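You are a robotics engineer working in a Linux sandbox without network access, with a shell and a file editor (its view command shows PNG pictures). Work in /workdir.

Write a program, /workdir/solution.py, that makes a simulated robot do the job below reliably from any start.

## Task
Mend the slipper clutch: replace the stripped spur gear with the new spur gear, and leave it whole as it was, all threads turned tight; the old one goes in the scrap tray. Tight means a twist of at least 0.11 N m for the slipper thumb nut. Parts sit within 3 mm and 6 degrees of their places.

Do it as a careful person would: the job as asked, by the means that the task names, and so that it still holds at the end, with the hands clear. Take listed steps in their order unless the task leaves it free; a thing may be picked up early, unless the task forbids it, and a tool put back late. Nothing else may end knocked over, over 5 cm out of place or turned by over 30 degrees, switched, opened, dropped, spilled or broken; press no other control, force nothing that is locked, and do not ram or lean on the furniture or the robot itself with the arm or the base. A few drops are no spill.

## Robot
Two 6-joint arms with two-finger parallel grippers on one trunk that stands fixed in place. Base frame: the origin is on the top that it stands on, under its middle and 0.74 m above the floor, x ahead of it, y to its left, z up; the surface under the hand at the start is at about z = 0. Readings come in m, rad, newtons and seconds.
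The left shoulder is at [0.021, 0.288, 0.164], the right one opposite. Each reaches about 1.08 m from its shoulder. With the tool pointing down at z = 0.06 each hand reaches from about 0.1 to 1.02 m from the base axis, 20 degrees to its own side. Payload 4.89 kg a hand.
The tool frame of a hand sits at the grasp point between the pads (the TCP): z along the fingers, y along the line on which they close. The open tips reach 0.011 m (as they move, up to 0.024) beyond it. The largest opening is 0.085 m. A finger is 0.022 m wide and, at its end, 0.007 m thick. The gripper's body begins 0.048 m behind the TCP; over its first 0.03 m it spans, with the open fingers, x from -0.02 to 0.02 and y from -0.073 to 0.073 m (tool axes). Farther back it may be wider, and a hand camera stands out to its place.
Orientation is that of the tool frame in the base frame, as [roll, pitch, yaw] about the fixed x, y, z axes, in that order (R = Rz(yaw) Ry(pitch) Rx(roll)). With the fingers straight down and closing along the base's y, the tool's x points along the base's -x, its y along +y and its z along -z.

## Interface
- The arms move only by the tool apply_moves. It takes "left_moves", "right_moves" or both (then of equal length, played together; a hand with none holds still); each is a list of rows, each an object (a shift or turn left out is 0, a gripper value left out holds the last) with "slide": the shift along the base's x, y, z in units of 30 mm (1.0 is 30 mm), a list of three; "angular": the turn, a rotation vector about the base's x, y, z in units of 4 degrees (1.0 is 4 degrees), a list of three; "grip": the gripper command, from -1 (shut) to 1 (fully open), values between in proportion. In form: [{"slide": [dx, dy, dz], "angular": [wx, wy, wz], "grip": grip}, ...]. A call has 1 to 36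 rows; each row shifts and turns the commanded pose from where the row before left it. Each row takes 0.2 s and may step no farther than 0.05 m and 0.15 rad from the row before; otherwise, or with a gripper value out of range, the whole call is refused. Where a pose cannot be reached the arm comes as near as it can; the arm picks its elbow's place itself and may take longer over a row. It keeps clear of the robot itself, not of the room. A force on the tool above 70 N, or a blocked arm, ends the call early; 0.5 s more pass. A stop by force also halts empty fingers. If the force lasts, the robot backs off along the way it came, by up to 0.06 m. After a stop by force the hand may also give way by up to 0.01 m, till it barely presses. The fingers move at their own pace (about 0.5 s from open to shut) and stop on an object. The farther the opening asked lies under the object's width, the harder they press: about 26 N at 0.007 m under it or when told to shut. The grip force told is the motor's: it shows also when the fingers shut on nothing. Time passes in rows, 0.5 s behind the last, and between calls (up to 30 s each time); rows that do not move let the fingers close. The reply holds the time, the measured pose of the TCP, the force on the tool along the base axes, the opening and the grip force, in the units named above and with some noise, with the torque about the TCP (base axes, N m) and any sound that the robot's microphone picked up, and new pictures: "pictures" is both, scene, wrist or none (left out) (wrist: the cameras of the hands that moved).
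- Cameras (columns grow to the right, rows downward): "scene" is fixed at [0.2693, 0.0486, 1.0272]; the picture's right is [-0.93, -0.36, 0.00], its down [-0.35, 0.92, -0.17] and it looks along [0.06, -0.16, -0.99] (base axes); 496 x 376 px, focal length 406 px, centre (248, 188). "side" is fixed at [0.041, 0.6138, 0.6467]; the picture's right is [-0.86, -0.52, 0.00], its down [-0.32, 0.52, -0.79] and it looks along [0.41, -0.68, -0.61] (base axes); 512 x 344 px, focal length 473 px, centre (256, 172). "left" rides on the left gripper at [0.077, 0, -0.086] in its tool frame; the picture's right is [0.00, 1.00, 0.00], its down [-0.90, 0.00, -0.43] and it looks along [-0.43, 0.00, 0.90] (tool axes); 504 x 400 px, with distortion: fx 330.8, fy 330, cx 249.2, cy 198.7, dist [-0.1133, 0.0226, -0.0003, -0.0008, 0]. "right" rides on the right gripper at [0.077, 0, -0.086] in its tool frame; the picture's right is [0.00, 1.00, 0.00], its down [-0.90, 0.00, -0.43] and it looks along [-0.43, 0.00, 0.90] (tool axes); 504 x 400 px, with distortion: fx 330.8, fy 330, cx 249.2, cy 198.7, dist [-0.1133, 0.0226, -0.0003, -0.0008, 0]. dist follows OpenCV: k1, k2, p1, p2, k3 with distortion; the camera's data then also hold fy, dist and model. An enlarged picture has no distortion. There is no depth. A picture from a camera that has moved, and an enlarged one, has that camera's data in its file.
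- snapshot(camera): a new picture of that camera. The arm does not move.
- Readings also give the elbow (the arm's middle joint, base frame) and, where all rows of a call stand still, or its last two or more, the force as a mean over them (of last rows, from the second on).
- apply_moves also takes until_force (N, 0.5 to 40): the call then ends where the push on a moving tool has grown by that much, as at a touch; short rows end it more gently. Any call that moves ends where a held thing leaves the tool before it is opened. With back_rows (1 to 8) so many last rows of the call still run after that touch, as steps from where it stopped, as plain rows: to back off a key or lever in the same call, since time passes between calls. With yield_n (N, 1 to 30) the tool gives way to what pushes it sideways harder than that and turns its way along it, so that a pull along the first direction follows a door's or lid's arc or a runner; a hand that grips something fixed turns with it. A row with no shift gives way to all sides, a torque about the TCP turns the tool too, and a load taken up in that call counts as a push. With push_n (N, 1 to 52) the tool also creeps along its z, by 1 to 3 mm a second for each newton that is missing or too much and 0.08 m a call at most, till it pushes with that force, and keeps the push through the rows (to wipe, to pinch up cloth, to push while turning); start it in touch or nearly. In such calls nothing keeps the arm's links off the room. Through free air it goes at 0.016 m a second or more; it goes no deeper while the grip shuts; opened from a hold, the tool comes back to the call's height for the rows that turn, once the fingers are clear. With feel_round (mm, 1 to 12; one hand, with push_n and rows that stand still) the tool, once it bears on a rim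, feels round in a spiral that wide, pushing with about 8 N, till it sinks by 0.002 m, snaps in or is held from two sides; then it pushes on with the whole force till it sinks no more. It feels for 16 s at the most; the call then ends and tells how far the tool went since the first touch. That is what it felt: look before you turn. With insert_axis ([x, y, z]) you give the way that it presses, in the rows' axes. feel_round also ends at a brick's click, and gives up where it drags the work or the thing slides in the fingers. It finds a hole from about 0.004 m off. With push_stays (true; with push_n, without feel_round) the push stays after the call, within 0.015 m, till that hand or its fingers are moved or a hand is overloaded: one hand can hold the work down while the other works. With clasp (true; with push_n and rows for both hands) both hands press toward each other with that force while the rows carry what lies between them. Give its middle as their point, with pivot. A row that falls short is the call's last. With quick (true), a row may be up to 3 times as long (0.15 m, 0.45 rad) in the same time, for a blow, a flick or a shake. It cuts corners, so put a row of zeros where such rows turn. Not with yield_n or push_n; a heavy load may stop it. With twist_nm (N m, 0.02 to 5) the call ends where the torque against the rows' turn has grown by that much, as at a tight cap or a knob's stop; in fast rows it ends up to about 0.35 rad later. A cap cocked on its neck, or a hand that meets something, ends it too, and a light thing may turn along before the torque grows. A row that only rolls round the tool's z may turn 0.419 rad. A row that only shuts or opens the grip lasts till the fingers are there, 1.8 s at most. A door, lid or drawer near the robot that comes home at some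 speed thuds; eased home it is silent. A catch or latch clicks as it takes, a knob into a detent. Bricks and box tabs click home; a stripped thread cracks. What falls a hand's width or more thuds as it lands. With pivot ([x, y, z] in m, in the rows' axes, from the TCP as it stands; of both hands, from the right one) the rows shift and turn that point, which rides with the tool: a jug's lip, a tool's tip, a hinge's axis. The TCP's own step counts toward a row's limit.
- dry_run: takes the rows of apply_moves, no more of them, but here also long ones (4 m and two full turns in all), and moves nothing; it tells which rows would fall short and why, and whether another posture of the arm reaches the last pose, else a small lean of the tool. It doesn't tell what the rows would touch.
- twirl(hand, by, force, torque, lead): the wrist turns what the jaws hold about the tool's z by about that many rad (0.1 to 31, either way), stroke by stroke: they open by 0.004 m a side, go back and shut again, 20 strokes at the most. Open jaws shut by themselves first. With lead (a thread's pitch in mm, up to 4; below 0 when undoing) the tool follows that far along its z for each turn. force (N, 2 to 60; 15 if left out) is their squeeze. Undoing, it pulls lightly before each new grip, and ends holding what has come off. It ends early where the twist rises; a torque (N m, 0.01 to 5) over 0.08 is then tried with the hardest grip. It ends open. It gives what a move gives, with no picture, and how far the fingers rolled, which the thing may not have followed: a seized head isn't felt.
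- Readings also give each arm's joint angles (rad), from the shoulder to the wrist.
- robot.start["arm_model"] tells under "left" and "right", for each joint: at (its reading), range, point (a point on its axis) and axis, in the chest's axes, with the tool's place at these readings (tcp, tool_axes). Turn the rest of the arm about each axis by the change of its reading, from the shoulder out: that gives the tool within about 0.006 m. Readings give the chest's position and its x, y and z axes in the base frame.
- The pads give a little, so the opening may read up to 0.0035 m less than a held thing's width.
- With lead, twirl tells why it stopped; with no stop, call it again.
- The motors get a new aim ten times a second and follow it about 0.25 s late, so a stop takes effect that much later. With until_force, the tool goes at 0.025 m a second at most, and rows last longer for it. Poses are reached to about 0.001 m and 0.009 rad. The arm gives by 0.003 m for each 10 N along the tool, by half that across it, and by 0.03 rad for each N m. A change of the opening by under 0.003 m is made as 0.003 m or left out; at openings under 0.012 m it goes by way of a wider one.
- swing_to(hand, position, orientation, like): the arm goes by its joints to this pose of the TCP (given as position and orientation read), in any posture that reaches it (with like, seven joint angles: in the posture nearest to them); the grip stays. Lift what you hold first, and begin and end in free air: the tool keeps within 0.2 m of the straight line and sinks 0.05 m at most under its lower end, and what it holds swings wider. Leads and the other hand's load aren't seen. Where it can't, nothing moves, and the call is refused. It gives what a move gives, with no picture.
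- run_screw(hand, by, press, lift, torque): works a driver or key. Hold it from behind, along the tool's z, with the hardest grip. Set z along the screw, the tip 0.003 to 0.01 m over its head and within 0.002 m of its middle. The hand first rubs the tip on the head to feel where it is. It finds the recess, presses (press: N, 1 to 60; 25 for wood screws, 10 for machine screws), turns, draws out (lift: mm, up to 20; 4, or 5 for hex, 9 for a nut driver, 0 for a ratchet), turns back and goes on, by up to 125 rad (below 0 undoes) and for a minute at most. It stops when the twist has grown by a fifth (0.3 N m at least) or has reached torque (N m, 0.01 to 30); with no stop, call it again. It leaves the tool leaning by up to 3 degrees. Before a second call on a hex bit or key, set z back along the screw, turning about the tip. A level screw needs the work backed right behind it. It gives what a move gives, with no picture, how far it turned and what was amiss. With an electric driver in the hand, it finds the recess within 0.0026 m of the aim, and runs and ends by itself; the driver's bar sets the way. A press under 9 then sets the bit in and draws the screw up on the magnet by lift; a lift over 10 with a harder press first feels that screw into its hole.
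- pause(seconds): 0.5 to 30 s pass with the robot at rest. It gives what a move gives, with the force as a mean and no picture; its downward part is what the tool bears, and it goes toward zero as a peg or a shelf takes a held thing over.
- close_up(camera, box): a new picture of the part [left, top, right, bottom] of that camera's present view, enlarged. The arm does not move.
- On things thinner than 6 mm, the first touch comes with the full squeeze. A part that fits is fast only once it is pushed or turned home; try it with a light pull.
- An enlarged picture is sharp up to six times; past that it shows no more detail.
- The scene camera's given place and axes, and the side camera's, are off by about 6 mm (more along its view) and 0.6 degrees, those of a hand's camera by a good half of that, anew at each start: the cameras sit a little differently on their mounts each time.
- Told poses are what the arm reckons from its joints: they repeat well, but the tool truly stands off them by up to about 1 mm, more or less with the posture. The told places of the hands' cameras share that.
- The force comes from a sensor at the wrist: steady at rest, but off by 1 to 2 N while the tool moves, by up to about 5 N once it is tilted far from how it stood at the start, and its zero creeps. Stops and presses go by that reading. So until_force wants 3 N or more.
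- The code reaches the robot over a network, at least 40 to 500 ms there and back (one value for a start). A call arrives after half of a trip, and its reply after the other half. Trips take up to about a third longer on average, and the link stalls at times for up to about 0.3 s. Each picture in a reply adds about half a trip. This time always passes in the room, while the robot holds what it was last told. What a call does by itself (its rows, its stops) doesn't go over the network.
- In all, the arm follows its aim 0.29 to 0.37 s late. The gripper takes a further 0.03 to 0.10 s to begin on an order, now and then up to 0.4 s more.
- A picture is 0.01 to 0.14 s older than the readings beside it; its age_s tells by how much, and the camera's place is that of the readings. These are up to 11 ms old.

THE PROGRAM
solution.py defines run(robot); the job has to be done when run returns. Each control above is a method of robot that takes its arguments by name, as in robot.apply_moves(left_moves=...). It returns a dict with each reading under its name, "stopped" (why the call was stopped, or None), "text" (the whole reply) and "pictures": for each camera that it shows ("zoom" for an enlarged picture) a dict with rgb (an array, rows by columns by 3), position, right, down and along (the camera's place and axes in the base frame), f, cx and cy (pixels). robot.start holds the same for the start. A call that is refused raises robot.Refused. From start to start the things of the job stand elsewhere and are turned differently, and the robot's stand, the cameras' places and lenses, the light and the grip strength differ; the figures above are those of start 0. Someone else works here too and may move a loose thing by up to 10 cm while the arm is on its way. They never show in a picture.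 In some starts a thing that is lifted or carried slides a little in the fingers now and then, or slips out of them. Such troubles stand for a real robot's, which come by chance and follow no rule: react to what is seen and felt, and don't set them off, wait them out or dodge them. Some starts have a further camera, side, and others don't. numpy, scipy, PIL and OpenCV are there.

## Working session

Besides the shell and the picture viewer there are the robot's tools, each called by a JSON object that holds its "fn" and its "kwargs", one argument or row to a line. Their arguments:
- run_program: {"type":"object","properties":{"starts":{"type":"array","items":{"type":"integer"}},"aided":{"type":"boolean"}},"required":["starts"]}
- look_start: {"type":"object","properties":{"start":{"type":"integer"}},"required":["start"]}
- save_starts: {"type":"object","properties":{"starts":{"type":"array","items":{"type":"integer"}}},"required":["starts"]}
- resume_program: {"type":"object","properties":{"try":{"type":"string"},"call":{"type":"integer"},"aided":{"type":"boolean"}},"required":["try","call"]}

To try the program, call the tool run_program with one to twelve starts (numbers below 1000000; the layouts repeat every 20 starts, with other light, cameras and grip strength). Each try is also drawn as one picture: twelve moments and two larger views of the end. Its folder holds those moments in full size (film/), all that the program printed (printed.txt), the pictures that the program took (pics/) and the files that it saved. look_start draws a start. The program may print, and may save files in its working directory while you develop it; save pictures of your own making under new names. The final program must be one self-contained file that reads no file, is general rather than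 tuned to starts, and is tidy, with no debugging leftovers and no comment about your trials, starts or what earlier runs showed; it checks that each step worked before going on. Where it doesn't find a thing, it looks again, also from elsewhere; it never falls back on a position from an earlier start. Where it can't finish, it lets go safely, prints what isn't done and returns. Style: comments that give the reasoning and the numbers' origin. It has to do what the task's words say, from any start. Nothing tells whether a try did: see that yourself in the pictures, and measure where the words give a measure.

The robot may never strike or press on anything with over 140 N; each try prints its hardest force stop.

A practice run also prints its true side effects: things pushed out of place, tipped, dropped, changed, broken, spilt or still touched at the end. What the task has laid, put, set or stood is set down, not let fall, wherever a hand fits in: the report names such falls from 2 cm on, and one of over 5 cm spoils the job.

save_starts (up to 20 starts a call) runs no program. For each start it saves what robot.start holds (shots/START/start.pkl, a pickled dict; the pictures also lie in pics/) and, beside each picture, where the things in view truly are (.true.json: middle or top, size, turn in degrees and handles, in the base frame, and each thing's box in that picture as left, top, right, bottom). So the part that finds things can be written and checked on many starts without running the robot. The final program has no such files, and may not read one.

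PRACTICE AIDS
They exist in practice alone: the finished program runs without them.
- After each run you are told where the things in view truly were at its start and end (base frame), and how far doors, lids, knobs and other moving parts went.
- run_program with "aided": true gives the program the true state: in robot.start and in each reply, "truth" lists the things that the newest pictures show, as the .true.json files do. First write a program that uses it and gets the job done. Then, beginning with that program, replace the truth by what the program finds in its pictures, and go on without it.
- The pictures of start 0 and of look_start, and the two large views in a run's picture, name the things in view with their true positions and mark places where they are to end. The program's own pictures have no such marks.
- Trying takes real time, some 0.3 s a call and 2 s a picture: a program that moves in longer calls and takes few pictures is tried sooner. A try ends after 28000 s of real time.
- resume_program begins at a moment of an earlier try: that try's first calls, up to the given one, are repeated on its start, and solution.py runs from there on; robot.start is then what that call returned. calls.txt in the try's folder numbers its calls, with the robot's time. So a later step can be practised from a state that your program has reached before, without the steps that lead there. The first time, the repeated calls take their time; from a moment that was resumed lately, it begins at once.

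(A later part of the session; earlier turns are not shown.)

View /workdir/dev/v.png

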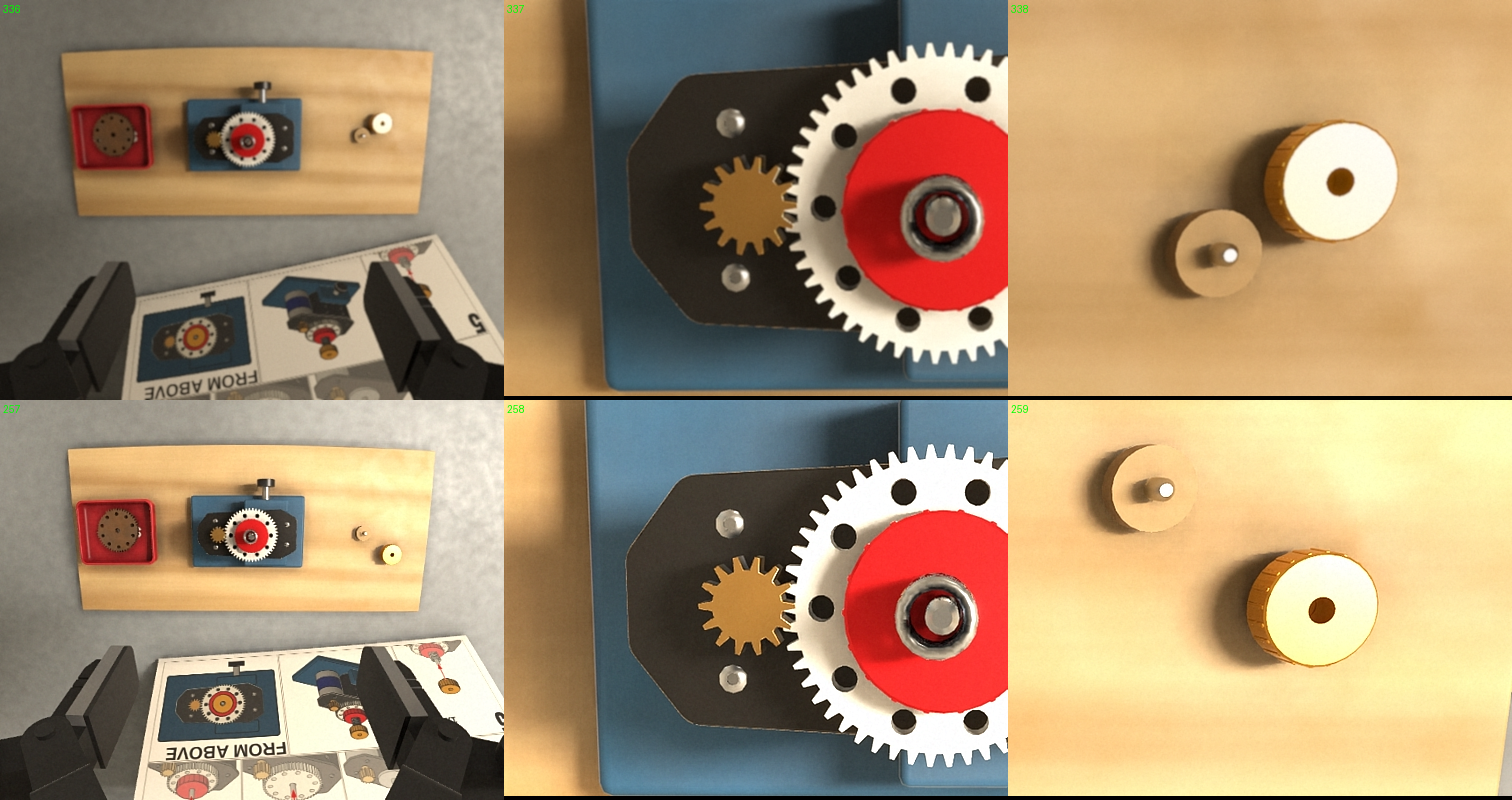

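```bash
cd /workdir && cat dev/build.sh && wc -l dev/main.py && sed -n 1,520p dev/main.py
```

```text
#!/bin/bash
# build.sh final | build.sh dev [patch files...]
cd /workdir
if [ "$1" = final ]; then cp dev/main.py solution.py; else shift; cat dev/main.py dev/harness.py "$@" > solution.py; fi
python3 -m py_compile solution.py && wc -l solution.py
1338 dev/main.py
"""Mends the slipper clutch: the stripped spur gear is swapped for the new one.

The left hand does the job, guided by its own camera. It unscrews the thumb nut, lays
nut, spring and plate on the board, sets the stripped gear down in the scrap tray, and
puts the new gear, plate, spring and nut on the shaft. Each thing is found by matching
its outline to the edges in an enlarged picture, and is looked at again just before it
is gripped and just after it is let go. A step that fails is begun again from a new look.

Lengths are in metres and angles in radians. The sizes and colours of the things are
measured in pictures of the hand camera; those of the hand come from its description.
"""
from dataclasses import dataclass, replace
from functools import cache
from itertools import islice, product

import cv2
import numpy as np
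from scipy.optimize import least_squares
from scipy.spatial.transform import Rotation as Rot

MM = 1e-3
DEG = np.pi / 180
UP = np.array([0.0, 0.0, 1.0])
FLIP = Rot.from_rotvec([0, np.pi, 0])


class Setback(Exception):
    """A step did not work out; it can be begun again."""


class NoGrasp(Setback):
    """A part was found, but there is no room for the fingers round it."""


# ------------------------------------------------------------------------- geometry

def wrap(angle, middle=0.0, period=2 * np.pi):
    return (angle - middle + period / 2) % period - period / 2 + middle


def unit(vector):
    return vector / np.linalg.norm(vector)


def about_z(angle):
    return Rot.from_rotvec(angle * UP)


def turn_between(a, b):
    """The shortest turn that takes the unit vector a to the unit vector b."""
    normal = np.cross(a, b)
    sine = np.linalg.norm(normal)
    return Rot.from_rotvec(normal / max(sine, 1e-9) * np.arctan2(sine, a @ b))


def pointing_down(yaw, lean=0.0):
    """A tool orientation. At yaw 0 the fingers close along y and the camera is on the
    robot's side; the lean is about the closing line, and above 0 it lifts the camera."""
    return about_z(yaw) * Rot.from_rotvec([0, lean, 0]) * FLIP


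@dataclass(frozen=True, eq=False)
class Pose:
    """A place and an orientation; for a thing that was seen, also how well it matched."""
    p: np.ndarray
    R: Rot = Rot.identity()
    score: float = 0.0

    @property
    def axis(self):
        return self.R.apply(UP)

    @property
    def yaw(self):
        x = self.R.apply([1, 0, 0])
        return np.arctan2(x[1], x[0])

    def world(self, points):
        return self.R.apply(points) + self.p

    def local(self, points):
        return self.R.inv().apply(points - self.p)

    def carrying(self, inner):
        return Pose(self.world(inner.p), self.R * inner.R)

    def relative(self, outer):
        return Pose(self.local(outer.p), self.R.inv() * outer.R)

    def shifted(self, shift):
        return replace(self, p=self.p + shift)


def at_height(point, z):
    return np.array([point[0], point[1], z])


def apart(a, b):
    """The distance between two points as seen from above."""
    return np.hypot(a[0] - b[0], a[1] - b[1])


def ring(radius, z, count, middle=(0, 0)):
    """Rows of (point, direction) round a level circle."""
    a = np.arange(count) * 2 * np.pi / count
    return np.column_stack([middle[0] + radius * np.cos(a), middle[1] + radius * np.sin(a),
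                            np.full(count, z), -np.sin(a), np.cos(a), np.zeros(count)])


# ----------------------------------------------------------------------- the things

@dataclass(frozen=True, eq=False)
class Part:
    """A round part, about its middle, with z along its axis."""
    name: str
    width: float
    height: float
    drums: tuple    # (radius, low, high) of the cylinders that it shows, less their chamfers
    bore: tuple     # (radius, z) of the rim of its bore
    colours: tuple  # its tints (see there); for a shiny part also those to which glare bleaches it
    seat: float     # the height of its middle when it is home on the shaft
    bite: float     # how far past its middle the finger tips go
    holes: int = 0  # a gear's teeth make no clean outline, so it is matched by its holes

    def outline(self, eye):
        """Rows of (point, direction) along the edges that can be seen from eye."""
        face = np.copysign(self.bore[1], eye[2])
        lines = [ring(self.bore[0], face, 20)] if self.bore[0] else []
        if self.holes:
            middles = ring(HOLE_CIRCLE, 0, self.holes)
            return np.vstack(lines + [ring(HOLE_RADIUS, face, 10, m) for m in middles])
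        off_axis, bearing = np.hypot(eye[0], eye[1]), np.arctan2(eye[1], eye[0])
        for radius, low, high in self.drums:
            lines += [ring(radius, low, 44), ring(radius, high, 44)]
            if off_axis > radius:
                count = int((high - low) * off_axis / np.linalg.norm(eye) / (1.2 * MM))
                flanks = bearing + np.array([1, -1]) * np.arccos(radius / off_axis)
                lines += [[radius * np.cos(a), radius * np.sin(a), z, 0, 0, 1]
                          for a, z in product(flanks, np.linspace(low, high, count + 2)[1:-1])]
        return self.visible(np.vstack(lines), eye)

    def skin(self, eye):
        """Points on the faces and flanks that can be seen from eye."""
        radius, low, high = self.drums[0]
        middle = (radius + self.bore[0]) / 2
        rings = [ring(middle, low, 16), ring(middle, high, 16), ring(radius, (low + high) / 2, 32)]
        return self.visible(np.vstack(rings), eye)[:, :3]

    def visible(self, lines, eye):
        """Drops the points whose line of sight goes more than 0.2 mm deep through a drum."""
        p, sight = lines[:, :3], eye - lines[:, :3]
        nearest = -(p * sight)[:, :2].sum(1) / (sight * sight)[:, :2].sum(1)
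        hidden = np.zeros(len(p), bool)
        for radius, low, high in self.drums:
            faces = np.array([[low + 0.2 * MM], [high - 0.2 * MM]])
            enter, leave = np.sort((faces - p[:, 2]) / sight[:, 2], axis=0).clip(0)
            closest = p + nearest.clip(enter, leave)[:, None] * sight
            hidden |= (leave > enter) & (np.hypot(*closest.T[:2]) < radius - 0.2 * MM)
        return lines[~hidden]

    def half_height(self, axis):
        """How far it extends above and below its middle with its axis so."""
        return abs(axis[2]) * self.height / 2 + np.hypot(axis[0], axis[1]) * self.width / 2


@dataclass(frozen=True, eq=False)
class Slab:
    """A rectangular thing, about the middle of its top, with y along its long side."""
    name: str
    rims: tuple     # half sizes of the rectangles that its top shows, the outer one first
    colours: tuple
    top: float      # the height of its top where it belongs
    holes: int = 0

    @property
    def width(self):
        return 2 * self.rims[0][1]

    def outline(self, eye):
        along = np.linspace(-0.8, 0.8, 16)  # the corners are rounded and left out
        return np.array([line for (x, y), side, t in product(self.rims, (1, -1), along)
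                         for line in ([side * x, t * y, 0, 0, 1, 0], [t * x, side * y, 0, 1, 0, 0])])


BOARD = Slab("board", ((0.100, 0.220),), colours=((0.20, 0.36),), top=0.009)
BASE = Slab("gearbox", ((0.042, 0.066),), colours=((-0.35, -0.17),), top=0.017)
TRAY = Slab("scrap tray", ((0.038, 0.046), (0.035, 0.043)), colours=((1.36, -0.05),), top=0.027)
TRAY_DEPTH = 0.015

# The finger tips end 1 to 2 mm above a part's underside, so that they stay off what it lies on.
HUB = Part("hub", 0.032, 0.004, ((0.016, 0.0019, 0.002),), (0, 0),
           colours=((0.03, 0.06),), seat=0.079, bite=0.0)
OLD_GEAR = Part("stripped gear", 0.051, 0.008, ((0.024, -0.004, 0.004),), (0.0028, 0.004),
                colours=((0.32, 0.36),), seat=0.085, bite=0.003, holes=10)
NEW_GEAR = replace(OLD_GEAR, name="new gear", colours=((0.04, 0.10),), bite=0.004)
PLATE = Part("plate", 0.032, 0.009, ((0.01596, -0.0042, 0.004),), (0.0028, 0.0046),
             colours=((1.77, 0.04), (0.8, 0.05), (0.42, 0.04)), seat=0.0935, bite=0.003)
SPRING = Part("spring", 0.014, 0.014, ((0.00625, -0.0054, 0.0057),), (0.0045, 0.005),
              colours=((0.07, 0.13),), seat=0.105, bite=0.0055)
NUT = Part("thumb nut", 0.024, 0.014, ((0.012, -0.0026, 0.0064), (0.007, -0.007, -0.003)),
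           (0.0028, 0.007), colours=((0.36, 1.08), (0.08, 0.76)), seat=0.119, bite=0.0045)
HOLE_CIRCLE, HOLE_RADIUS = 19.5 * MM, 2.08 * MM
HOLE_PITCH = 36 * DEG       # holes and teeth repeat at this angle

SHAFT_TIP = 0.122
PITCH_MM = 0.8              # of the shaft's M5 thread
THREAD = 6 * PITCH_MM * MM  # the nut comes off after six turns
# The gearbox as blocks (x, y, half x, half y, top) about the shaft, with the pinion toward -y:
# foot, vise, the vise's knob, housing and pinion.
GEARBOX = ((0, -0.004, 0.042, 0.066, 0.017), (0, 0.015, 0.042, 0.028, 0.042),
           (-0.05, 0.017, 0.008, 0.011, 0.042), (0, -0.005, 0.027, 0.052, 0.073),
           (0, -0.032, 0.009, 0.009, 0.091))
# The leaflet stands behind the board and leans away from it by 27 degrees.
LEAFLET_FOOT, LEAFLET_SLOPE, LEAFLET_TOP = 0.108, 2.0, 0.27

TIGHT = 0.17                # N m: the 0.11 asked for, and three times the sensor's noise on top


# --------------------------------------------------------------------------- seeing

GOOD_MATCH = 0.42           # an outline scores 0.5 to 0.8 on its thing and under 0.3 elsewhere
PART_MATCH = 0.25           # for an outline that is partly hidden, at a place that is known


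class View:
    """A picture and its camera; mount is the camera's true shift and turn from its told pose."""

    def __init__(self, picture, mount=np.zeros(6)):
        self.picture = picture
        told = np.column_stack([picture["right"], picture["down"], picture["along"]])
        self.origin = picture["position"] + told @ mount[:3]
        self.axes = told @ Rot.from_rotvec(mount[3:]).as_matrix()
        self.focal = np.array([picture["f"], picture.get("fy", picture["f"])])
        self.centre = np.array([picture["cx"], picture["cy"]])
        self.dist = np.array(picture.get("dist", np.zeros(5)), float)
        self.fields = {}

    def project(self, points):
        local = (points - self.origin) @ self.axes
        xy = local[..., :2] / np.maximum(local[..., 2:], MM)
        if self.dist.any():
            k1, k2, _, _, k3 = self.dist
            r2 = np.minimum((xy ** 2).sum(-1, keepdims=True), 1.5)  # the lens model ends there
            xy = xy * (1 + r2 * (k1 + r2 * (k2 + r2 * k3)))
        return xy * self.focal + self.centre

    def scale(self, point):
        """Pixels for each metre at that point."""
        return self.focal[0] / max((point - self.origin) @ self.axes[:, 2], MM)

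    def sample(self, image, points, border=cv2.BORDER_CONSTANT):
        pixels = self.project(points).astype(np.float32)
        pixels = pixels.reshape(-1, *pixels.shape[-2:])
        return cv2.remap(image, pixels, None, cv2.INTER_LINEAR, borderMode=border)

    def edges(self, blur):
        """The edges as (cos, sin) of twice their normal's angle, blurred by so many pixels.

        They are taken from log colours and scaled to the strongest one nearby, so a faint
        edge counts as much as a bright one, down to three times the picture's grain.
        """
        if not self.fields:
            image = cv2.GaussianBlur(np.log(self.picture["rgb"].astype(np.float32) + 20), (0, 0), 1.2)
            image = 1.5 * image - image.mean(2, keepdims=True)  # hue counts more than shading
            gx, gy = cv2.Sobel(image, -1, 1, 0), cv2.Sobel(image, -1, 0, 1)
            field = np.dstack([(gx * gx - gy * gy).sum(2), (2 * gx * gy).sum(2)])
            power = np.linalg.norm(field, axis=2) + 1e-9
            self.fields[0] = field / (cv2.dilate(power, np.ones((5, 5))) + 9 * np.median(power))[..., None]
        blur = max(round(blur), 1)
        if blur not in self.fields:
            gain = float(np.hypot(1, blur / 1.1))  # keeps a lone edge at its height
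            self.fields[blur] = cv2.GaussianBlur(self.fields[0], (0, 0), blur) * gain
        return self.fields[blur]


def tints(rgb):
    """Log red/green and log green/blue, which hardly change with the light's strength."""
    log = np.log(rgb.astype(np.float32) + 8)
    return log[..., :2] - log[..., 1:]


def coloured_like(thing, rgb):
    """A camera's cast shifts a tint by up to 0.1; strong tints also fade where a channel clips."""
    seen = tints(rgb)
    return np.any([np.linalg.norm(seen - tint, axis=-1) < 0.19 + 0.18 * np.dot(tint, tint)
                   for tint in thing.colours], axis=0)


def colour_fits(part, view, pose):
    """A quarter of the skin is enough, since glare can turn a whole face white."""
    skin = pose.world(part.skin(pose.local(view.origin)))
    return coloured_like(part, view.sample(view.picture["rgb"], skin)).mean() > 0.25


def match(thing, views, pose, steps, blur):
    """How well the outline lies on edges after each step (shift, tilt and spin) from pose."""
    turns = Rot.from_rotvec(steps[:, 3:] * [1, 1, 0]) * Rot.from_rotvec(steps[:, 5:] * UP)
    frames = (pose.R * turns).as_matrix().transpose(0, 2, 1)
    scores = []
    for view in views:
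        lines = thing.outline(pose.local(view.origin))
        points = lines[:, :3] @ frames + (pose.p + steps[:, :3])[:, None]
        way = view.project(points + 0.1 * MM * lines[:, 3:] @ frames) - view.project(points)
        u, v = way[..., 0], way[..., 1]
        field = view.sample(view.edges(blur * view.scale(pose.p)), points)
        along = (field[..., 0] * (v * v - u * u) - field[..., 1] * 2 * u * v) / (u * u + v * v + 1e-9)
        # Seen edge-on, a gear's holes shrink to a line that any straight edge would match.
        facing = np.abs(frames[:, 2] @ unit(view.origin - pose.p)) if thing.holes else 1.0
        scores.append(along.clip(-0.3, 1.2).mean(1) * np.clip(4 * facing - 1, 0, 1))
    return np.mean(scores, axis=0)


def fit(thing, views, pose, reach, rise=0.0, tilt=0.0, spin=0.0):
    """The best match within reach (level), rise (along the first line of sight), tilt and spin.

    Steps are scattered over the whole range on blurred edges; the best few that differ are
    then closed in on, by the cross-entropy method, while the blur shrinks.
    """
    rng = np.random.default_rng(0)
    sight = views[0].origin - pose.p
    mixing = np.eye(6)
    mixing[2, :3] = sight / sight[2]
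    cell = max(1.2 * MM, 3 / views[0].scale(pose.p))
    lever = cell / (thing.width / 2)
    depth = lever * sight[2] if len(views) == 1 else 2 * cell  # one view tells depth by size alone
    grain = np.array([cell, cell, depth, 3 * lever, 3 * lever, lever])
    span = np.array([reach, reach, rise, tilt, tilt, spin])

    def best(steps, blur, count):
        return steps[np.argsort(-match(thing, views, pose, steps @ mixing, blur))[:count]]

    count = int(np.clip(2 * np.prod(np.maximum(2 * span / grain, 1)), 200, 6000))
    seeds, found = best(rng.uniform(-span, span, (count, 6)), 0.6 * cell, 100), []
    while len(seeds) and len(found) < 4:
        mean = seeds[0]
        seeds = seeds[np.linalg.norm((seeds - mean) / grain, axis=1) > 1.5]
        spread = np.diag(np.minimum(span, grain) ** 2)
        for blur in np.geomspace(cell / 2, cell / 8, 10):
            elite = best(rng.multivariate_normal(mean, spread, 100).clip(-span, span), blur, 12)
            spread = 0.25 * spread + 0.75 * (elite - mean).T @ (elite - mean) / len(elite)
            mean = elite.mean(0)
        step = mean @ mixing
        there = Pose(pose.p + step[:3], pose.R * Rot.from_rotvec(step[3:] * [1, 1, 0]) * about_z(step[5]))
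        found.append(replace(there, score=match(thing, views, there, np.zeros((1, 6)), cell / 8)[0]))
    return max(found, key=lambda candidate: candidate.score)


def fit_part(part, views, pose, reach, rise=0.0, tilt=0.0):
    return fit(part, views, pose, reach, rise, tilt, HOLE_PITCH * 0.55 if part.holes else 0.0)


def attitudes(part):
    """Orientations such that any way the part can lie is within 25 degrees of one of them."""
    lies = [(0, 0)] + [(45, turn) for turn in range(0, 360, 60)] + [(90, turn) for turn in range(0, 180, 45)]
    upright = [Rot.from_euler("yz", lie, degrees=True) for lie in lies]
    return upright + [R * FLIP for R in upright if part is NUT]


class Plan:
    """A picture redrawn as a map, from straight above, of the level through middle."""

    def __init__(self, view, middle, half, cell, last_row=np.inf):
        ticks = np.arange(-half, half, cell)
        self.cell, self.level = cell, middle[2]
        self.points = middle + np.stack(np.meshgrid(ticks, ticks, [0.0], indexing="ij"), -1)[:, :, 0]
        rgb = view.picture["rgb"]
        self.rgb = view.sample(cv2.GaussianBlur(rgb, (0, 0), 0.8), self.points, cv2.BORDER_REPLICATE)
        pixels = view.project(self.points)
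        self.seen = ((pixels > 1) & (pixels < [rgb.shape[1] - 2, min(rgb.shape[0] - 2, last_row)])).all(-1)

    def mask(self, thing):
        return coloured_like(thing, self.rgb) & self.seen

    def near(self, point, radius):
        return np.linalg.norm(self.points - point, axis=-1) < radius

    def mean(self, image, size):
        return cv2.blur(image.astype(np.float32), (int(size / self.cell) | 1,) * 2)

    def gearbox(self):
        """The middle of the blue that has wood all round it, unlike the blue on arms and leaflet."""
        blue = (tints(self.rgb)[..., 0] < -0.17) & self.seen
        wood = self.mean(self.mask(BOARD), 0.22)
        merit = np.minimum(self.mean(blue, 0.13), 0.1) * (wood > 0.3) * wood
        if merit.max() < 0.01:
            return None
        peak = self.points.reshape(-1, 3)[merit.argmax()]
        return self.rectangle(blue & self.near(peak, 0.11), 0.06)

    def rectangle(self, mask, gap):
        """The pose of the rectangle round the largest patch of mask, with gaps up to gap closed."""
        patch = cv2.morphologyEx(mask.astype(np.uint8), cv2.MORPH_OPEN, np.ones((2, 2)))
        joined = cv2.dilate(patch, np.ones((int(gap / self.cell),) * 2))
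        count, labels = cv2.connectedComponents(joined)
        if count < 2:
            return None
        inside = (labels == np.bincount(labels[patch > 0]).argmax()) & (patch > 0)
        middle, (across, along), degrees = cv2.minAreaRect(self.points[inside][:, :2].astype(np.float32) / MM)
        yaw = degrees * DEG + (np.pi / 2 if across > along else 0)
        return Pose(np.append(np.array(middle) * MM, self.level), about_z(wrap(yaw, 0, np.pi)))

    def changed_since(self, earlier):
        """Where the colour is 15 % outside what the earlier plan has within 3 mm."""
        now, then = (np.log(plan.rgb.astype(np.float32) + 8) for plan in (self, earlier))
        near = np.ones((2 * round(3 * MM / self.cell) + 1,) * 2)
        beyond = np.maximum(cv2.erode(then, near) - now, now - cv2.dilate(then, near))
        return (beyond.max(-1) > 0.15) & self.seen & earlier.seen

    def blobs(self, part, weight, count):
        """The likeliest places: patches of the part's colour that differ from most of their surround."""
        light = np.log(self.rgb.astype(np.float32).mean(2) + 8)
        texture = np.abs(light - self.mean(light, 8 * MM))  # all that tells steel from the grey table
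        inner = self.mean(np.dstack([tints(self.rgb), light / 2, 5 * texture]), 0.7 * part.width)
        ways = np.round(ring((part.width + 6 * MM) / self.cell, 0, 8)[:, :2]).astype(int)
        contrast = [np.linalg.norm(inner - np.roll(inner, way, (0, 1)), axis=-1) for way in ways]
        merit = np.sort(contrast, axis=0)[1] * self.mean(self.mask(part), 0.7 * part.width) * weight
        for _ in range(count):
            if merit.max() < 0.03:
                return
            patch = self.near(self.points.reshape(-1, 3)[merit.argmax()], 0.6 * part.width + 6 * MM)
            middle = self.points[patch & (merit > 0.5 * merit.max())].mean(0)
            merit[patch] = 0
            yield middle


def solve_mount(sightings, top):
    """The camera's mount and the place of one point of known height, from its pixels in several views.

    Returns also each view's miss. The weights are the fit's precision and the mount's stated play.
    """
    def misses(x):
        point = np.append(x[6:], top[2])
        views = [(View(picture, x[:6]), pixel) for picture, pixel in sightings]
        off = [(view.project(point) - pixel) / view.scale(point) / (0.15 * MM) for view, pixel in views]
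        return np.concatenate(off + [x[:3] / (5 * MM), x[3:6] / (0.4 * DEG)])

    answer = least_squares(misses, np.append(np.zeros(6), top[:2]), x_scale=MM, loss="soft_l1")
    left = np.linalg.norm(answer.fun[:-6].reshape(-1, 2), axis=1) * 0.15 * MM
    return answer.x[:6], np.append(answer.x[6:], top[2]), left


# --------------------------------------------------------------------------- moving

CARRY = 0.175               # TCP height at which the fingers and their load clear the nut by 1 cm
ABOVE_ALL = 0.38            # TCP height at which the hand clears the leaflet too
HOVER = 0.035               # a last look is taken from this far before a grasp
LEANS = (-40 * DEG, 50 * DEG)  # beyond these the camera or the wrist comes as low as the fingers
TOUCH, GUARD = 4, 6         # N: a touch that is meant, and one that is not; the sensor is off by 2


def finger_reach(opening):
    """How far the tips stand beyond the TCP: the fingers swing forward as they close."""
    return np.interp(opening, [0.024, 0.032, 0.050, 0.060, 0.085], [0.0238, 0.023, 0.0206, 0.0185, 0.0106])


@cache
def hand_points(opening):
    """Points on the outside of fingers, body, camera and wrist, in the tool frame."""
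    points = []
    # At each distance back from the tip: a finger's thickness and half its breadth.
    for back, thickness, half in ((0, 0.0075, 0.011), (0.005, 0.008, 0.011), (0.012, 0.012, 0.011),
                                  (0.022, 0.015, 0.011), (0.034, 0.017, 0.014), (0.045, 0.030, 0.020),
                                  (0.057, 0.042, 0.020)):
        outside = min(opening / 2 + thickness, 0.073)
        points += [(x, side * y, finger_reach(opening) - back) for x, side, y in product(
            np.linspace(-half, half, 5), (1, -1), np.linspace(opening / 2, outside, 4))]
    # The undersides are sampled every 5 mm, so that the shaft cannot slip between the points.
    points += product(np.linspace(-0.02, 0.02, 9), np.linspace(-0.075, 0.075, 31), [-0.048])
    points += product(np.linspace(0.025, 0.1, 16), np.linspace(-0.0275, 0.0275, 12), [-0.07])
    points += product((-0.02, 0.02), np.linspace(-0.075, 0.075, 11), [-0.078])
    points += product([0.1], np.linspace(-0.025, 0.025, 5), [-0.1])
    wrist = [ring(radius, z, 20)[:, :3] for radius, z in ((0.04, -0.08), (0.045, -0.13), (0.065, -0.19))]
    return np.vstack([points] + wrist)


class Arm:
    """Moves one arm between poses, and remembers where the rows so far have sent it."""

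    def __init__(self, robot, side):
        self.robot, self.side, self.reply = robot, side, robot.start
        self.aim = self.pose

    def read(self, name):
        return np.array(self.reply[f"{self.side}_{name}"])

    @property
    def pose(self):
        return Pose(self.read("position"), Rot.from_euler("xyz", self.read("orientation")))

    @property
    def stopped(self):
        return self.reply["stopped"] or ""

    def split(self, R):
        """Yaw and lean. The last joint's 350 degrees of yaw are centred on the first joint's heading."""
        lean = turn_between(-UP, R.apply(UP))
        yaw = (lean.inv() * R * FLIP.inv()).as_rotvec()[2]
        return np.append(lean.as_rotvec()[:2], wrap(yaw, -self.read("joint angles")[0]))

    def rows(self, start, end, step, turn):
        """Rows along the straight line, turning the way round that the wrist can follow."""
        a, b = self.split(start.R), self.split(end.R)
        count = int(max(np.linalg.norm(end.p - start.p) / step, np.abs(b - a).sum() / turn)) + 1
        angles = np.linspace(a, b, count + 1)
        R = Rot.from_rotvec(angles * [1, 1, 0]) * Rot.from_rotvec(angles * UP)
        return [{"slide": ((end.p - start.p) / count / 0.03).tolist(), "angular": (w / (4 * DEG)).tolist()}
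                for w in (R[1:] * R[:-1].inv()).as_rotvec()]

    def can_reach(self, *poses):
        poses = (self.aim,) + poses
        rows = [row for a, b in zip(poses, poses[1:]) for row in self.rows(a, b, 0.15, 0.8)]
        return "fall short" not in self.robot.dry_run(**{f"{self.side}_moves": rows[:36]})["text"]

    def play(self, rows, **options):
        self.reply = self.robot.apply_moves(**{f"{self.side}_moves": rows}, **options)

    def go(self, goal, step=0.03, **options):
        """Whether it got there. A move can fall short without a stop, so that is measured and made up."""
        for _ in range(2):
            rows = self.rows(self.aim, goal, step, 0.14)
```

```bash
cd /workdir && sed -n 520,960p dev/main.py
```

```text
            rows = self.rows(self.aim, goal, step, 0.14)
            for first in range(0, len(rows), 36):
                self.play(rows[first:first + 36], **options)
                if self.stopped:
                    self.aim = self.pose
                    return False
            off = goal.relative(self.pose)
            if np.linalg.norm(off.p) < 3 * MM and off.R.magnitude() < 3 * DEG:
                self.aim = goal if np.linalg.norm(off.p) < 1.5 * MM else self.pose
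                return True
            self.aim = self.pose
        return False

    def settle(self, goal, point=np.zeros(3)):
        """Brings a point of the tool frame to goal; the joints stick by up to 1 mm, so it takes nudges."""
        for _ in range(4):
            miss = goal - self.pose.world(point)
            if np.hypot(miss[0], miss[1]) < 0.35 * MM and abs(miss[2]) < 0.7 * MM:
                return
            if not self.go(self.aim.shifted(miss if np.linalg.norm(miss) > 1.5 * MM else 0.7 * miss)):
                return

    def grip(self, opening):
        self.play([{"grip": float(np.clip(2 * opening / 0.085 - 1, -1, 1))}])

    def feel_round(self):
        self.play([{}] * 3, push_n=5, feel_round=2.5, insert_axis=[0, 0, -1])
        self.aim = self.pose

    def twirl(self, **options):
        self.reply = self.robot.twirl(hand=self.side, **options)
        self.aim = self.pose

    def resting_twist(self):
        """The torque about the vertical, averaged over four readings to halve its 0.02 N m of noise."""
        readings = []
        for _ in range(4):
            self.reply = self.robot.pause(seconds=0.5)
            readings.append(self.read("ft_torque")[2])
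        return np.mean(readings)


class Camera:
    """The camera on an arm's hand."""

    def __init__(self, arm):
        self.arm, self.mount = arm, np.zeros(6)
        self.lens = arm.robot.start["pictures"][arm.side]
        self.place = arm.pose.local(self.lens["position"])
        self.ways = {way: arm.pose.R.inv().apply(self.lens[way]) for way in ("right", "down", "along")}

    def whole(self):
        return View(self.arm.robot.snapshot(camera=self.arm.side)["pictures"][self.arm.side], self.mount)

    def zoom(self, point, radius):
        """An enlarged view of a ball round point, or None if that is outside the picture."""
        tool = self.arm.pose
        ways = {way: tool.R.apply(vector) for way, vector in self.ways.items()}
        view = View({**self.lens, **ways, "position": tool.world(self.place)}, self.mount)
        size, pixel = np.array(self.lens["rgb"].shape[1::-1]), view.project(point)
        if (pixel < 0).any() or (pixel > size).any():
            return None
        half = size * np.clip(radius * view.scale(point) / size[1], 1 / 12, 1 / 2)  # sharp up to six times
        middle = pixel.clip(half, size - half)
        box = [int(edge) for edge in (*(middle - half), *(middle + half))]
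        return View(self.arm.robot.close_up(camera=self.arm.side, box=box)["pictures"]["zoom"], self.mount)

    def see(self, part, pose, reach, rise=0.0, tilt=0.0, least=GOOD_MATCH):
        """The part's pose if it is near pose, else None.

        One view tells height and tilt less well than they are known beforehand, so they
        are changed, by up to rise and tilt, only if that matches clearly better.
        """
        view = self.zoom(pose.p, part.width / 2 + reach + rise / 2 + 4 * MM)
        if view is None:
            return None
        found = fit_part(part, [view], pose, reach)
        if rise or tilt:
            free = fit_part(part, [view], found if found.score > least else pose, reach, rise, tilt)
            # A leaning drum mimics the spring's helix, so there it has to be far better.
            found = free if free.score > found.score + (0.15 if part is SPRING else 0.03) else found
        return found if found.score > least and colour_fits(part, view, found) else None


@dataclass(frozen=True, eq=False)
class Block:
    """Something in the hand's way: a rectangle grown by a radius, reaching from the table up to top."""
    pose: Pose
    half: tuple
    radius: float
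    top: float

    def distance(self, points):
        local = np.abs((points - self.pose.p) @ about_z(self.pose.yaw).as_matrix())[..., :2]
        return np.linalg.norm(np.maximum(local - self.half, 0), axis=-1) - self.radius


# -------------------------------------------------------------------------- the job

class Job:
    TRIES = 7

    def __init__(self, robot):
        self.robot = robot
        self.arm = Arm(robot, "left")
        self.camera = Camera(self.arm)
        self.where = {}         # the last seen pose of each thing that lies somewhere
        self.shaft = None       # the shaft's foot on the table, turned as the gearbox is
        self.first_views = {}   # how the table looked from each outlook before anything was moved
        self.leaflet = LEAFLET_FOOT  # moves back if a part is found beyond it
        self.peg = []           # a block for the peg on which the new gear waits
        self.spent = []         # spots on the board that turned out not to be free
        self.balked = []        # grasps on the way to which the hand met something
        self.held = None        # the part in the fingers ...
        self.hold = None        # ... and its pose in the tool frame
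        self.mesh = None        # the spin at which the stripped gear meshed with the pinion

    def run(self):
        steps = [("finding the gearbox", self.survey),
                 ("finding the new gear and the tray", self.take_stock)]
        steps += [(f"taking off the {part.name}", lambda part=part: self.take_off(part))
                  for part in (NUT, SPRING, PLATE)]
        steps += [("putting the stripped gear in the tray", self.scrap)]
        steps += [("fitting the new gear", lambda: self.fit_on(NEW_GEAR, HUB)),
                  ("fitting the plate", lambda: self.fit_on(PLATE, NEW_GEAR)),
                  ("fitting the spring", lambda: self.fit_on(SPRING, PLATE)),
                  ("screwing on the thumb nut", self.fit_nut),
                  ("tightening the thumb nut", self.tighten),
                  ("checking the tray", self.check_tray)]
        while steps and self.persist(*steps[0]):
            steps.pop(0)
        if self.held:
            self.persist(f"setting down the {self.held.name}", self.park)
        self.persist("moving clear", self.move_clear)
        print("Not done: " + "; ".join(name for name, _ in steps) if steps else "The clutch is mended.")

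    def persist(self, name, step):
        for attempt in range(self.TRIES):
            try:
                if attempt:
                    self.back_off()
                step()
                return True
            except (Setback, self.robot.Refused) as setback:
                print(f"{name}: {setback}")
        return False

    # ---- what is in the way

    def blocks(self, without=None):
        """All that stands on the board or the table."""
        blocks = self.peg + [Block(self.shaft, (0, 0), 2.5 * MM, SHAFT_TIP)]
        blocks += [Block(self.shaft.carrying(Pose(np.array([x, y, 0]))), (half_x, half_y), 0, top)
                   for x, y, half_x, half_y, top in GEARBOX]
        for thing, pose in self.where.items():
            if thing is TRAY:
                x, y = TRAY.rims[0]
                walls = [((side * x, 0, 0), (0, y)) for side in (1, -1)]
                walls += [((0, side * y, 0), (x, 0)) for side in (1, -1)]
                blocks += [Block(pose.carrying(Pose(np.array(middle) * 0.96)), half, 1.5 * MM, pose.p[2])
                           for middle, half in walls]
                blocks.append(Block(pose, (x, y), 0, pose.p[2] - TRAY_DEPTH))
            elif isinstance(thing, Part) and thing is not without:
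                blocks.append(Block(Pose(pose.p), (0, 0), thing.width / 2,
                                    pose.p[2] + thing.half_height(pose.axis)))
        return blocks

    def board_block(self):
        return Block(self.where[BOARD], BOARD.rims[0], 0, BOARD.top)

    def ahead(self, points):
        """How far points are from the board's middle line, toward the leaflet."""
        return (points - self.where[BOARD].p) @ self.where[BOARD].R.apply([1, 0, 0])

    def ground(self, points, blocks):
        """The height of what is under each point, or within 1.5 mm of that."""
        height = ((self.ahead(points) - self.leaflet) * LEAFLET_SLOPE).clip(0, LEAFLET_TOP)
        for block in blocks + [self.board_block()]:
            height = np.maximum(height, (block.distance(points) < 1.5 * MM) * block.top)
        return height

    def overlap(self, tool, hand, blocks):
        """How far the hand would have to rise to stay 1 mm above everything."""
        points = tool.world(hand)
        return max((self.ground(points, blocks) + MM - points[:, 2]).max(), 0.0)

    def reachable(self, tool):
        return self.arm.can_reach(Pose(at_height(tool.p, max(CARRY, tool.p[2])), tool.R), tool)

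    @property
    def work_yaw(self):
        """The fingers close across the gearbox, clear of the pinion, with the wrist near mid range."""
        return wrap(self.shaft.yaw + np.pi / 2, -50 * DEG, np.pi)

    # ---- going about

    def check_load(self):
        # The opening reads up to 3.5 mm under a held thing's width.
        if self.held and ("left the tool" in self.arm.stopped or self.arm.read("opening") < self.held.width - 5 * MM):
            lost, self.held = self.held, None
            raise Setback(f"the {lost.name} slipped out of the fingers")

    def try_move(self, goal, **options):
        arrived = self.arm.go(goal, **options)
        self.check_load()
        return arrived

    def move(self, goal, **options):
        if not self.try_move(goal, **options):
            raise Setback("the hand was stopped on its way")

    def travel(self, goal):
        """Up, across and down. The way down ends at a touch, in case something has been moved."""
        start = self.arm.aim
        in_line = apart(start.p, goal.p) < 8 * MM and (start.R.inv() * goal.R).magnitude() < 6 * DEG
        level = max(min(start.p[2], CARRY) if in_line else CARRY, goal.p[2])
        if start.p[2] < min(level, CARRY) - 3 * MM:
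            self.move(Pose(at_height(start.p, min(level, CARRY)), start.R))
        elif start.p[2] > level + 0.05:
            self.try_move(Pose(at_height(goal.p, start.p[2]), goal.R))  # may be out of reach, and need not be met
        self.move(Pose(at_height(goal.p, level), goal.R))
        if goal.p[2] < level:
            self.move(goal, until_force=GUARD)

    def back_off(self):
        """Straight up, with the load if it comes freely and without it if it is caught."""
        self.arm.aim = self.arm.pose
        above = Pose(at_height(self.arm.aim.p, max(CARRY, self.arm.aim.p[2])), self.arm.aim.R)
        if self.held and not self.try_move(above, until_force=GUARD):
            self.let_go()
        self.move(above)

    def move_clear(self):
        if self.held:
            self.arm.go(Pose(at_height(self.arm.aim.p, 0.02), self.arm.aim.R), step=2 * MM, until_force=TOUCH)
            self.let_go()
        self.travel(Pose(at_height(self.arm.aim.p, ABOVE_ALL), pointing_down(self.arm.split(self.arm.aim.R)[2])))

    # ---- finding things

    def survey(self):
        """Clears the right arm away, finds the gearbox and calibrates the hand camera on its nut."""
        other = Arm(self.robot, "right")
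        other.go(Pose(at_height(other.aim.p, 0.52), other.aim.R), step=0.045)
        other.go(Pose(np.array([0.47, -0.28, 0.52]), other.aim.R), step=0.045)
        self.move(Pose(at_height(self.arm.aim.p, ABOVE_ALL), self.arm.aim.R), step=0.045)
        for view in self.wide_views():
            plan = Plan(view, np.array([0.35, 0, BASE.top]), 0.55, 4 * MM)
            base = plan.gearbox()
            if base is None:
                continue
            wood = plan.rectangle(plan.mask(BOARD) & plan.near(base.p, 0.26), 0.02)
            self.where[BOARD] = Pose(at_height(base.p, BOARD.top), wood.R)  # near enough to aim by
            view = self.overview()
            if self.map_out(view):
                self.calibrate()
                self.map_out(View(view.picture, self.camera.mount))
                return
        raise Setback("the gearbox is not in any picture")

    def wide_views(self):
        """The fixed cameras' views, then the hand camera's from places over the table."""
        for name in ("scene", "side"):
            if name in self.robot.start["pictures"]:
                yield View(self.robot.snapshot(camera=name)["pictures"][name])
        for x, y in product((0.3, 0.45), (0.0, 0.2, -0.1)):
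            self.travel(Pose(np.array([x, y, ABOVE_ALL]), pointing_down(0, 0.2)))
            yield self.camera.whole()

    def overview(self, x=0.0, y=0.0):
        """From here the whole board is in the picture above the fingers, and those clear the leaflet."""
        board = self.where[BOARD]
        place = at_height(board.world([x + 0.04, y, 0]), 0.31)
        self.travel(Pose(place, pointing_down(board.yaw, 0.2)))
        return self.camera.whole()

    def plan_of(self, view, z, middle=None):
        """The open fingers come into the picture below row 245."""
        return Plan(view, at_height(view.origin if middle is None else middle, z), 0.36, 1.5 * MM, last_row=245)

    def map_out(self, view):
        """Whether board and gearbox are in this overview; notes where they are, and the tray too."""
        plan = self.plan_of(view, BOARD.top)
        board, base = plan.rectangle(plan.mask(BOARD), 0.01), self.plan_of(view, BASE.top).gearbox()
        if board is None or base is None:
            return False
        board = fit(BOARD, [view], board, 0.015, spin=6 * DEG)
        # The housing can hide so much of the foot's blue that its length is taken for its breadth.
        base = max((fit(BASE, [view], Pose(base.p, base.R * about_z(turn)), 0.025, spin=6 * DEG)
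                    for turn in (0, np.pi / 2)), key=lambda found: found.score)
        if min(board.score, base.score) < GOOD_MATCH:
            return False
        self.where[BOARD] = board
        base = Pose(at_height(base.p, 0), base.R)
        if self.shaft is None or apart(self.shaft.p, base.p) > 8 * MM:
            self.shaft = base
        # The pinion is the brass disc 32 mm to one side of the shaft; the foot is 4 mm longer there.
        pinion = ring(4 * MM, 0.09, 12, (0, -0.028))[:, :3]
        sides = [Pose(base.p, base.R * about_z(turn)) for turn in (0, np.pi)]
        brass = [tints(view.sample(view.picture["rgb"], side.world(pinion)))[..., 1].mean() for side in sides]
        side = sides[int(np.argmax(brass))]
        self.shaft = Pose(side.world([0, 0.004, 0]) if self.shaft is base else self.shaft.p, side.R)
        return True

    def calibrate(self):
        """Looks at the nut from several sides and distances, since the camera is up to 1 cm off its told place."""
        top, sightings = at_height(self.shaft.p, NUT.seat + NUT.height / 2), []
        self.arm.grip(0.06)
        for x, y, z, yaw in ((0, 0, 0.21, 15), (0, 0, 0.165, 15), (0, 0, 0.165, -60), (0, 0, 0.165, -165),
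                             (0.03, 0.02, 0.21, -90), (-0.02, -0.02, 0.18, -90), (0, 0, 0.165, -90)):
            self.try_move(Pose(at_height(top, z) + [x, y, 0], pointing_down(yaw * DEG)))
            middle = top - NUT.height / 2 * UP
            view = self.camera.zoom(middle, 0.028)
            nut = view and fit_part(NUT, [view], Pose(middle), 0.014, 0.015)
            if nut and nut.score > GOOD_MATCH:
                sightings.append((view.picture, view.project(nut.p + NUT.height / 2 * UP)))
        while len(sightings) >= 5:
            mount, top, misses = solve_mount(sightings, top)
            if misses.max() < MM:
                break
            del sightings[misses.argmax()]
        else:
            raise Setback("too few views agree on where the thumb nut is")
        self.camera.mount = mount
        self.shaft = Pose(at_height(top, 0), self.shaft.R)
        for part in (OLD_GEAR, PLATE, SPRING, NUT):
            self.where[part] = self.seated(part)

    def seated(self, part):
        return Pose(at_height(self.shaft.p, part.seat))

    def on_shaft(self, pose):
        return apart(pose.p, self.shaft.p) < 6 * MM and pose.p[2] > HUB.seat

    def take_stock(self):
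        """Also takes a picture from each outlook, against which a part that goes astray will stand out."""
        self.first_views = dict(self.overviews())
        self.find_tray()
        spare = self.search(NEW_GEAR)
        if spare.p[2] > BOARD.top + NEW_GEAR.height:
            self.peg = [Block(Pose(spare.p), (0, 0), 9 * MM, spare.p[2] + 3 * MM)]

    def overviews(self):
        """The overview of the board, then views from beside it."""
        if not self.held:
            self.arm.grip(0.085)
        for outlook in ((0, 0), (0.06, 0), (0, 0.12), (-0.06, 0), (0, -0.12)):
            try:
                view = self.overview(*outlook)
            except Setback:
                continue
            if not any(outlook):
                self.map_out(view)
            yield outlook, view

    def find_tray(self):
        for _, view in self.overviews():
            plan = self.plan_of(view, TRAY.top - 5 * MM)
            rough = plan.rectangle(plan.mask(TRAY) & self.before_leaflet(plan), 6 * MM)
            if rough is None:
                continue
            top = TRAY.top - BOARD.top * (self.board_block().distance(rough.p) > 0)
            close = self.camera.zoom(rough.p, 0.07)
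            tray = close and fit(TRAY, [close], Pose(at_height(rough.p, top), rough.R), 8 * MM, spin=8 * DEG)
            if tray and tray.score > GOOD_MATCH:
                self.where[TRAY] = tray
                return tray
        raise Setback("the tray is not in any picture")

    def before_leaflet(self, plan):
        """Leaves out the parts that are only printed on the leaflet."""
        return self.ahead(plan.points) < LEAFLET_FOOT + 0.015

    def search(self, part):
        """Finds a part wherever and however it lies. A weak match counts only if no outlook shows a better."""
        self.where.pop(part, None)
        finds = []
        for guess in self.guesses(part):
            if all(apart(guess.p, found.p) > 0.01 for found in finds):
                finds += filter(None, [self.measure(part, guess)])
            if finds and finds[-1].score > GOOD_MATCH + 0.05:
                break
        if not finds:
            raise Setback(f"the {part.name} is not in any picture")
        found = self.where[part] = max(finds, key=lambda found: found.score)
        self.leaflet = max(self.leaflet, self.ahead(found.p) + part.width / 2)
        return found

    def guesses(self, part):
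        """Rough poses of what may be the part, from one outlook after another."""
        for outlook, view in self.overviews():
            guesses = []
            for place in self.likely_places(part, view, self.first_views.get(outlook, view)):
                guesses += filter(None, [self.identify(part, view.origin, place)])
                if guesses and guesses[-1].score > GOOD_MATCH + 0.25:
                    break
            # Among middling matches the order of the places tells more than the scores.
            yield from sorted(guesses, key=lambda guess: -np.digitize(guess.score, [GOOD_MATCH, 0.6]))[:3]

    def likely_places(self, part, view, first_view):
        """Patches of the part's colour, above all where the picture has changed for no known reason."""
        plan, first = (self.plan_of(v, BOARD.top + part.height, view.origin) for v in (view, first_view))
        likely, changed = self.before_leaflet(plan), plan.changed_since(first).astype(float)
        for other, pose in self.where.items():
            if other is TRAY:  # which is as red as the plate
                likely &= Block(pose, TRAY.rims[0], 0.01, 0).distance(plan.points) > 0
            elif isinstance(other, Part):
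                larger = (view.origin[2] - plan.level) / (view.origin[2] - pose.p[2])
                middle = view.origin + larger * (pose.p - view.origin)
                changed[plan.near(middle, larger * other.width / 2 + 6 * MM)] *= 0.1
        return plan.blobs(part, likely + 10 * plan.mean(changed, 0.7 * part.width), 6)

    def identify(self, part, eye, place):
        """A first pose for the part, if it is what the hand camera sees toward place."""
        sight = np.linspace(eye, place + 0.05 * (place - eye), 200)
        under = self.ground(sight, self.blocks()) + part.height / 2
        place = sight[np.argmax(sight[:, 2] <= under)] if (sight[:, 2] <= under).any() else place
        view = self.camera.zoom(place, part.width / 2 + 0.015)
        best = None
        for R in attitudes(part) if view else ():
            guess = fit_part(part, [view], Pose(place, R), 5 * MM + part.width / 10, part.width / 2, 25 * DEG)
            if guess.score > (best.score if best else PART_MATCH) and colour_fits(part, view, guess):
                best = guess
                if best.score > GOOD_MATCH + 0.2:
                    break
        return best

    def measure(self, part, guess):
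        """The part's whole pose, from close views from up to three sides."""
        views, yaws, blocks, hand = [], [], self.blocks(), hand_points(0.085)
        if not self.held:
            self.arm.grip(0.085)
        for yaw in np.array([0, -120, -180, 90, -60, 45, -90, -150]) * DEG:
            tool = Pose(at_height(guess.p, max(CARRY, guess.p[2] + 0.07)), pointing_down(yaw))
            sight = np.linspace(guess.p, tool.world(self.camera.place), 40)[2:]
            if (len(views) == 3 or any(abs(wrap(yaw - other)) < 55 * DEG for other in yaws)
                    or (sight[:, 2] < self.ground(sight, blocks)).sum() > 2
                    or self.overlap(tool, hand, blocks) or not self.reachable(tool)):
                continue
            self.travel(tool)
            views.append(self.camera.zoom(guess.p, part.width / 2 + 0.018))
```

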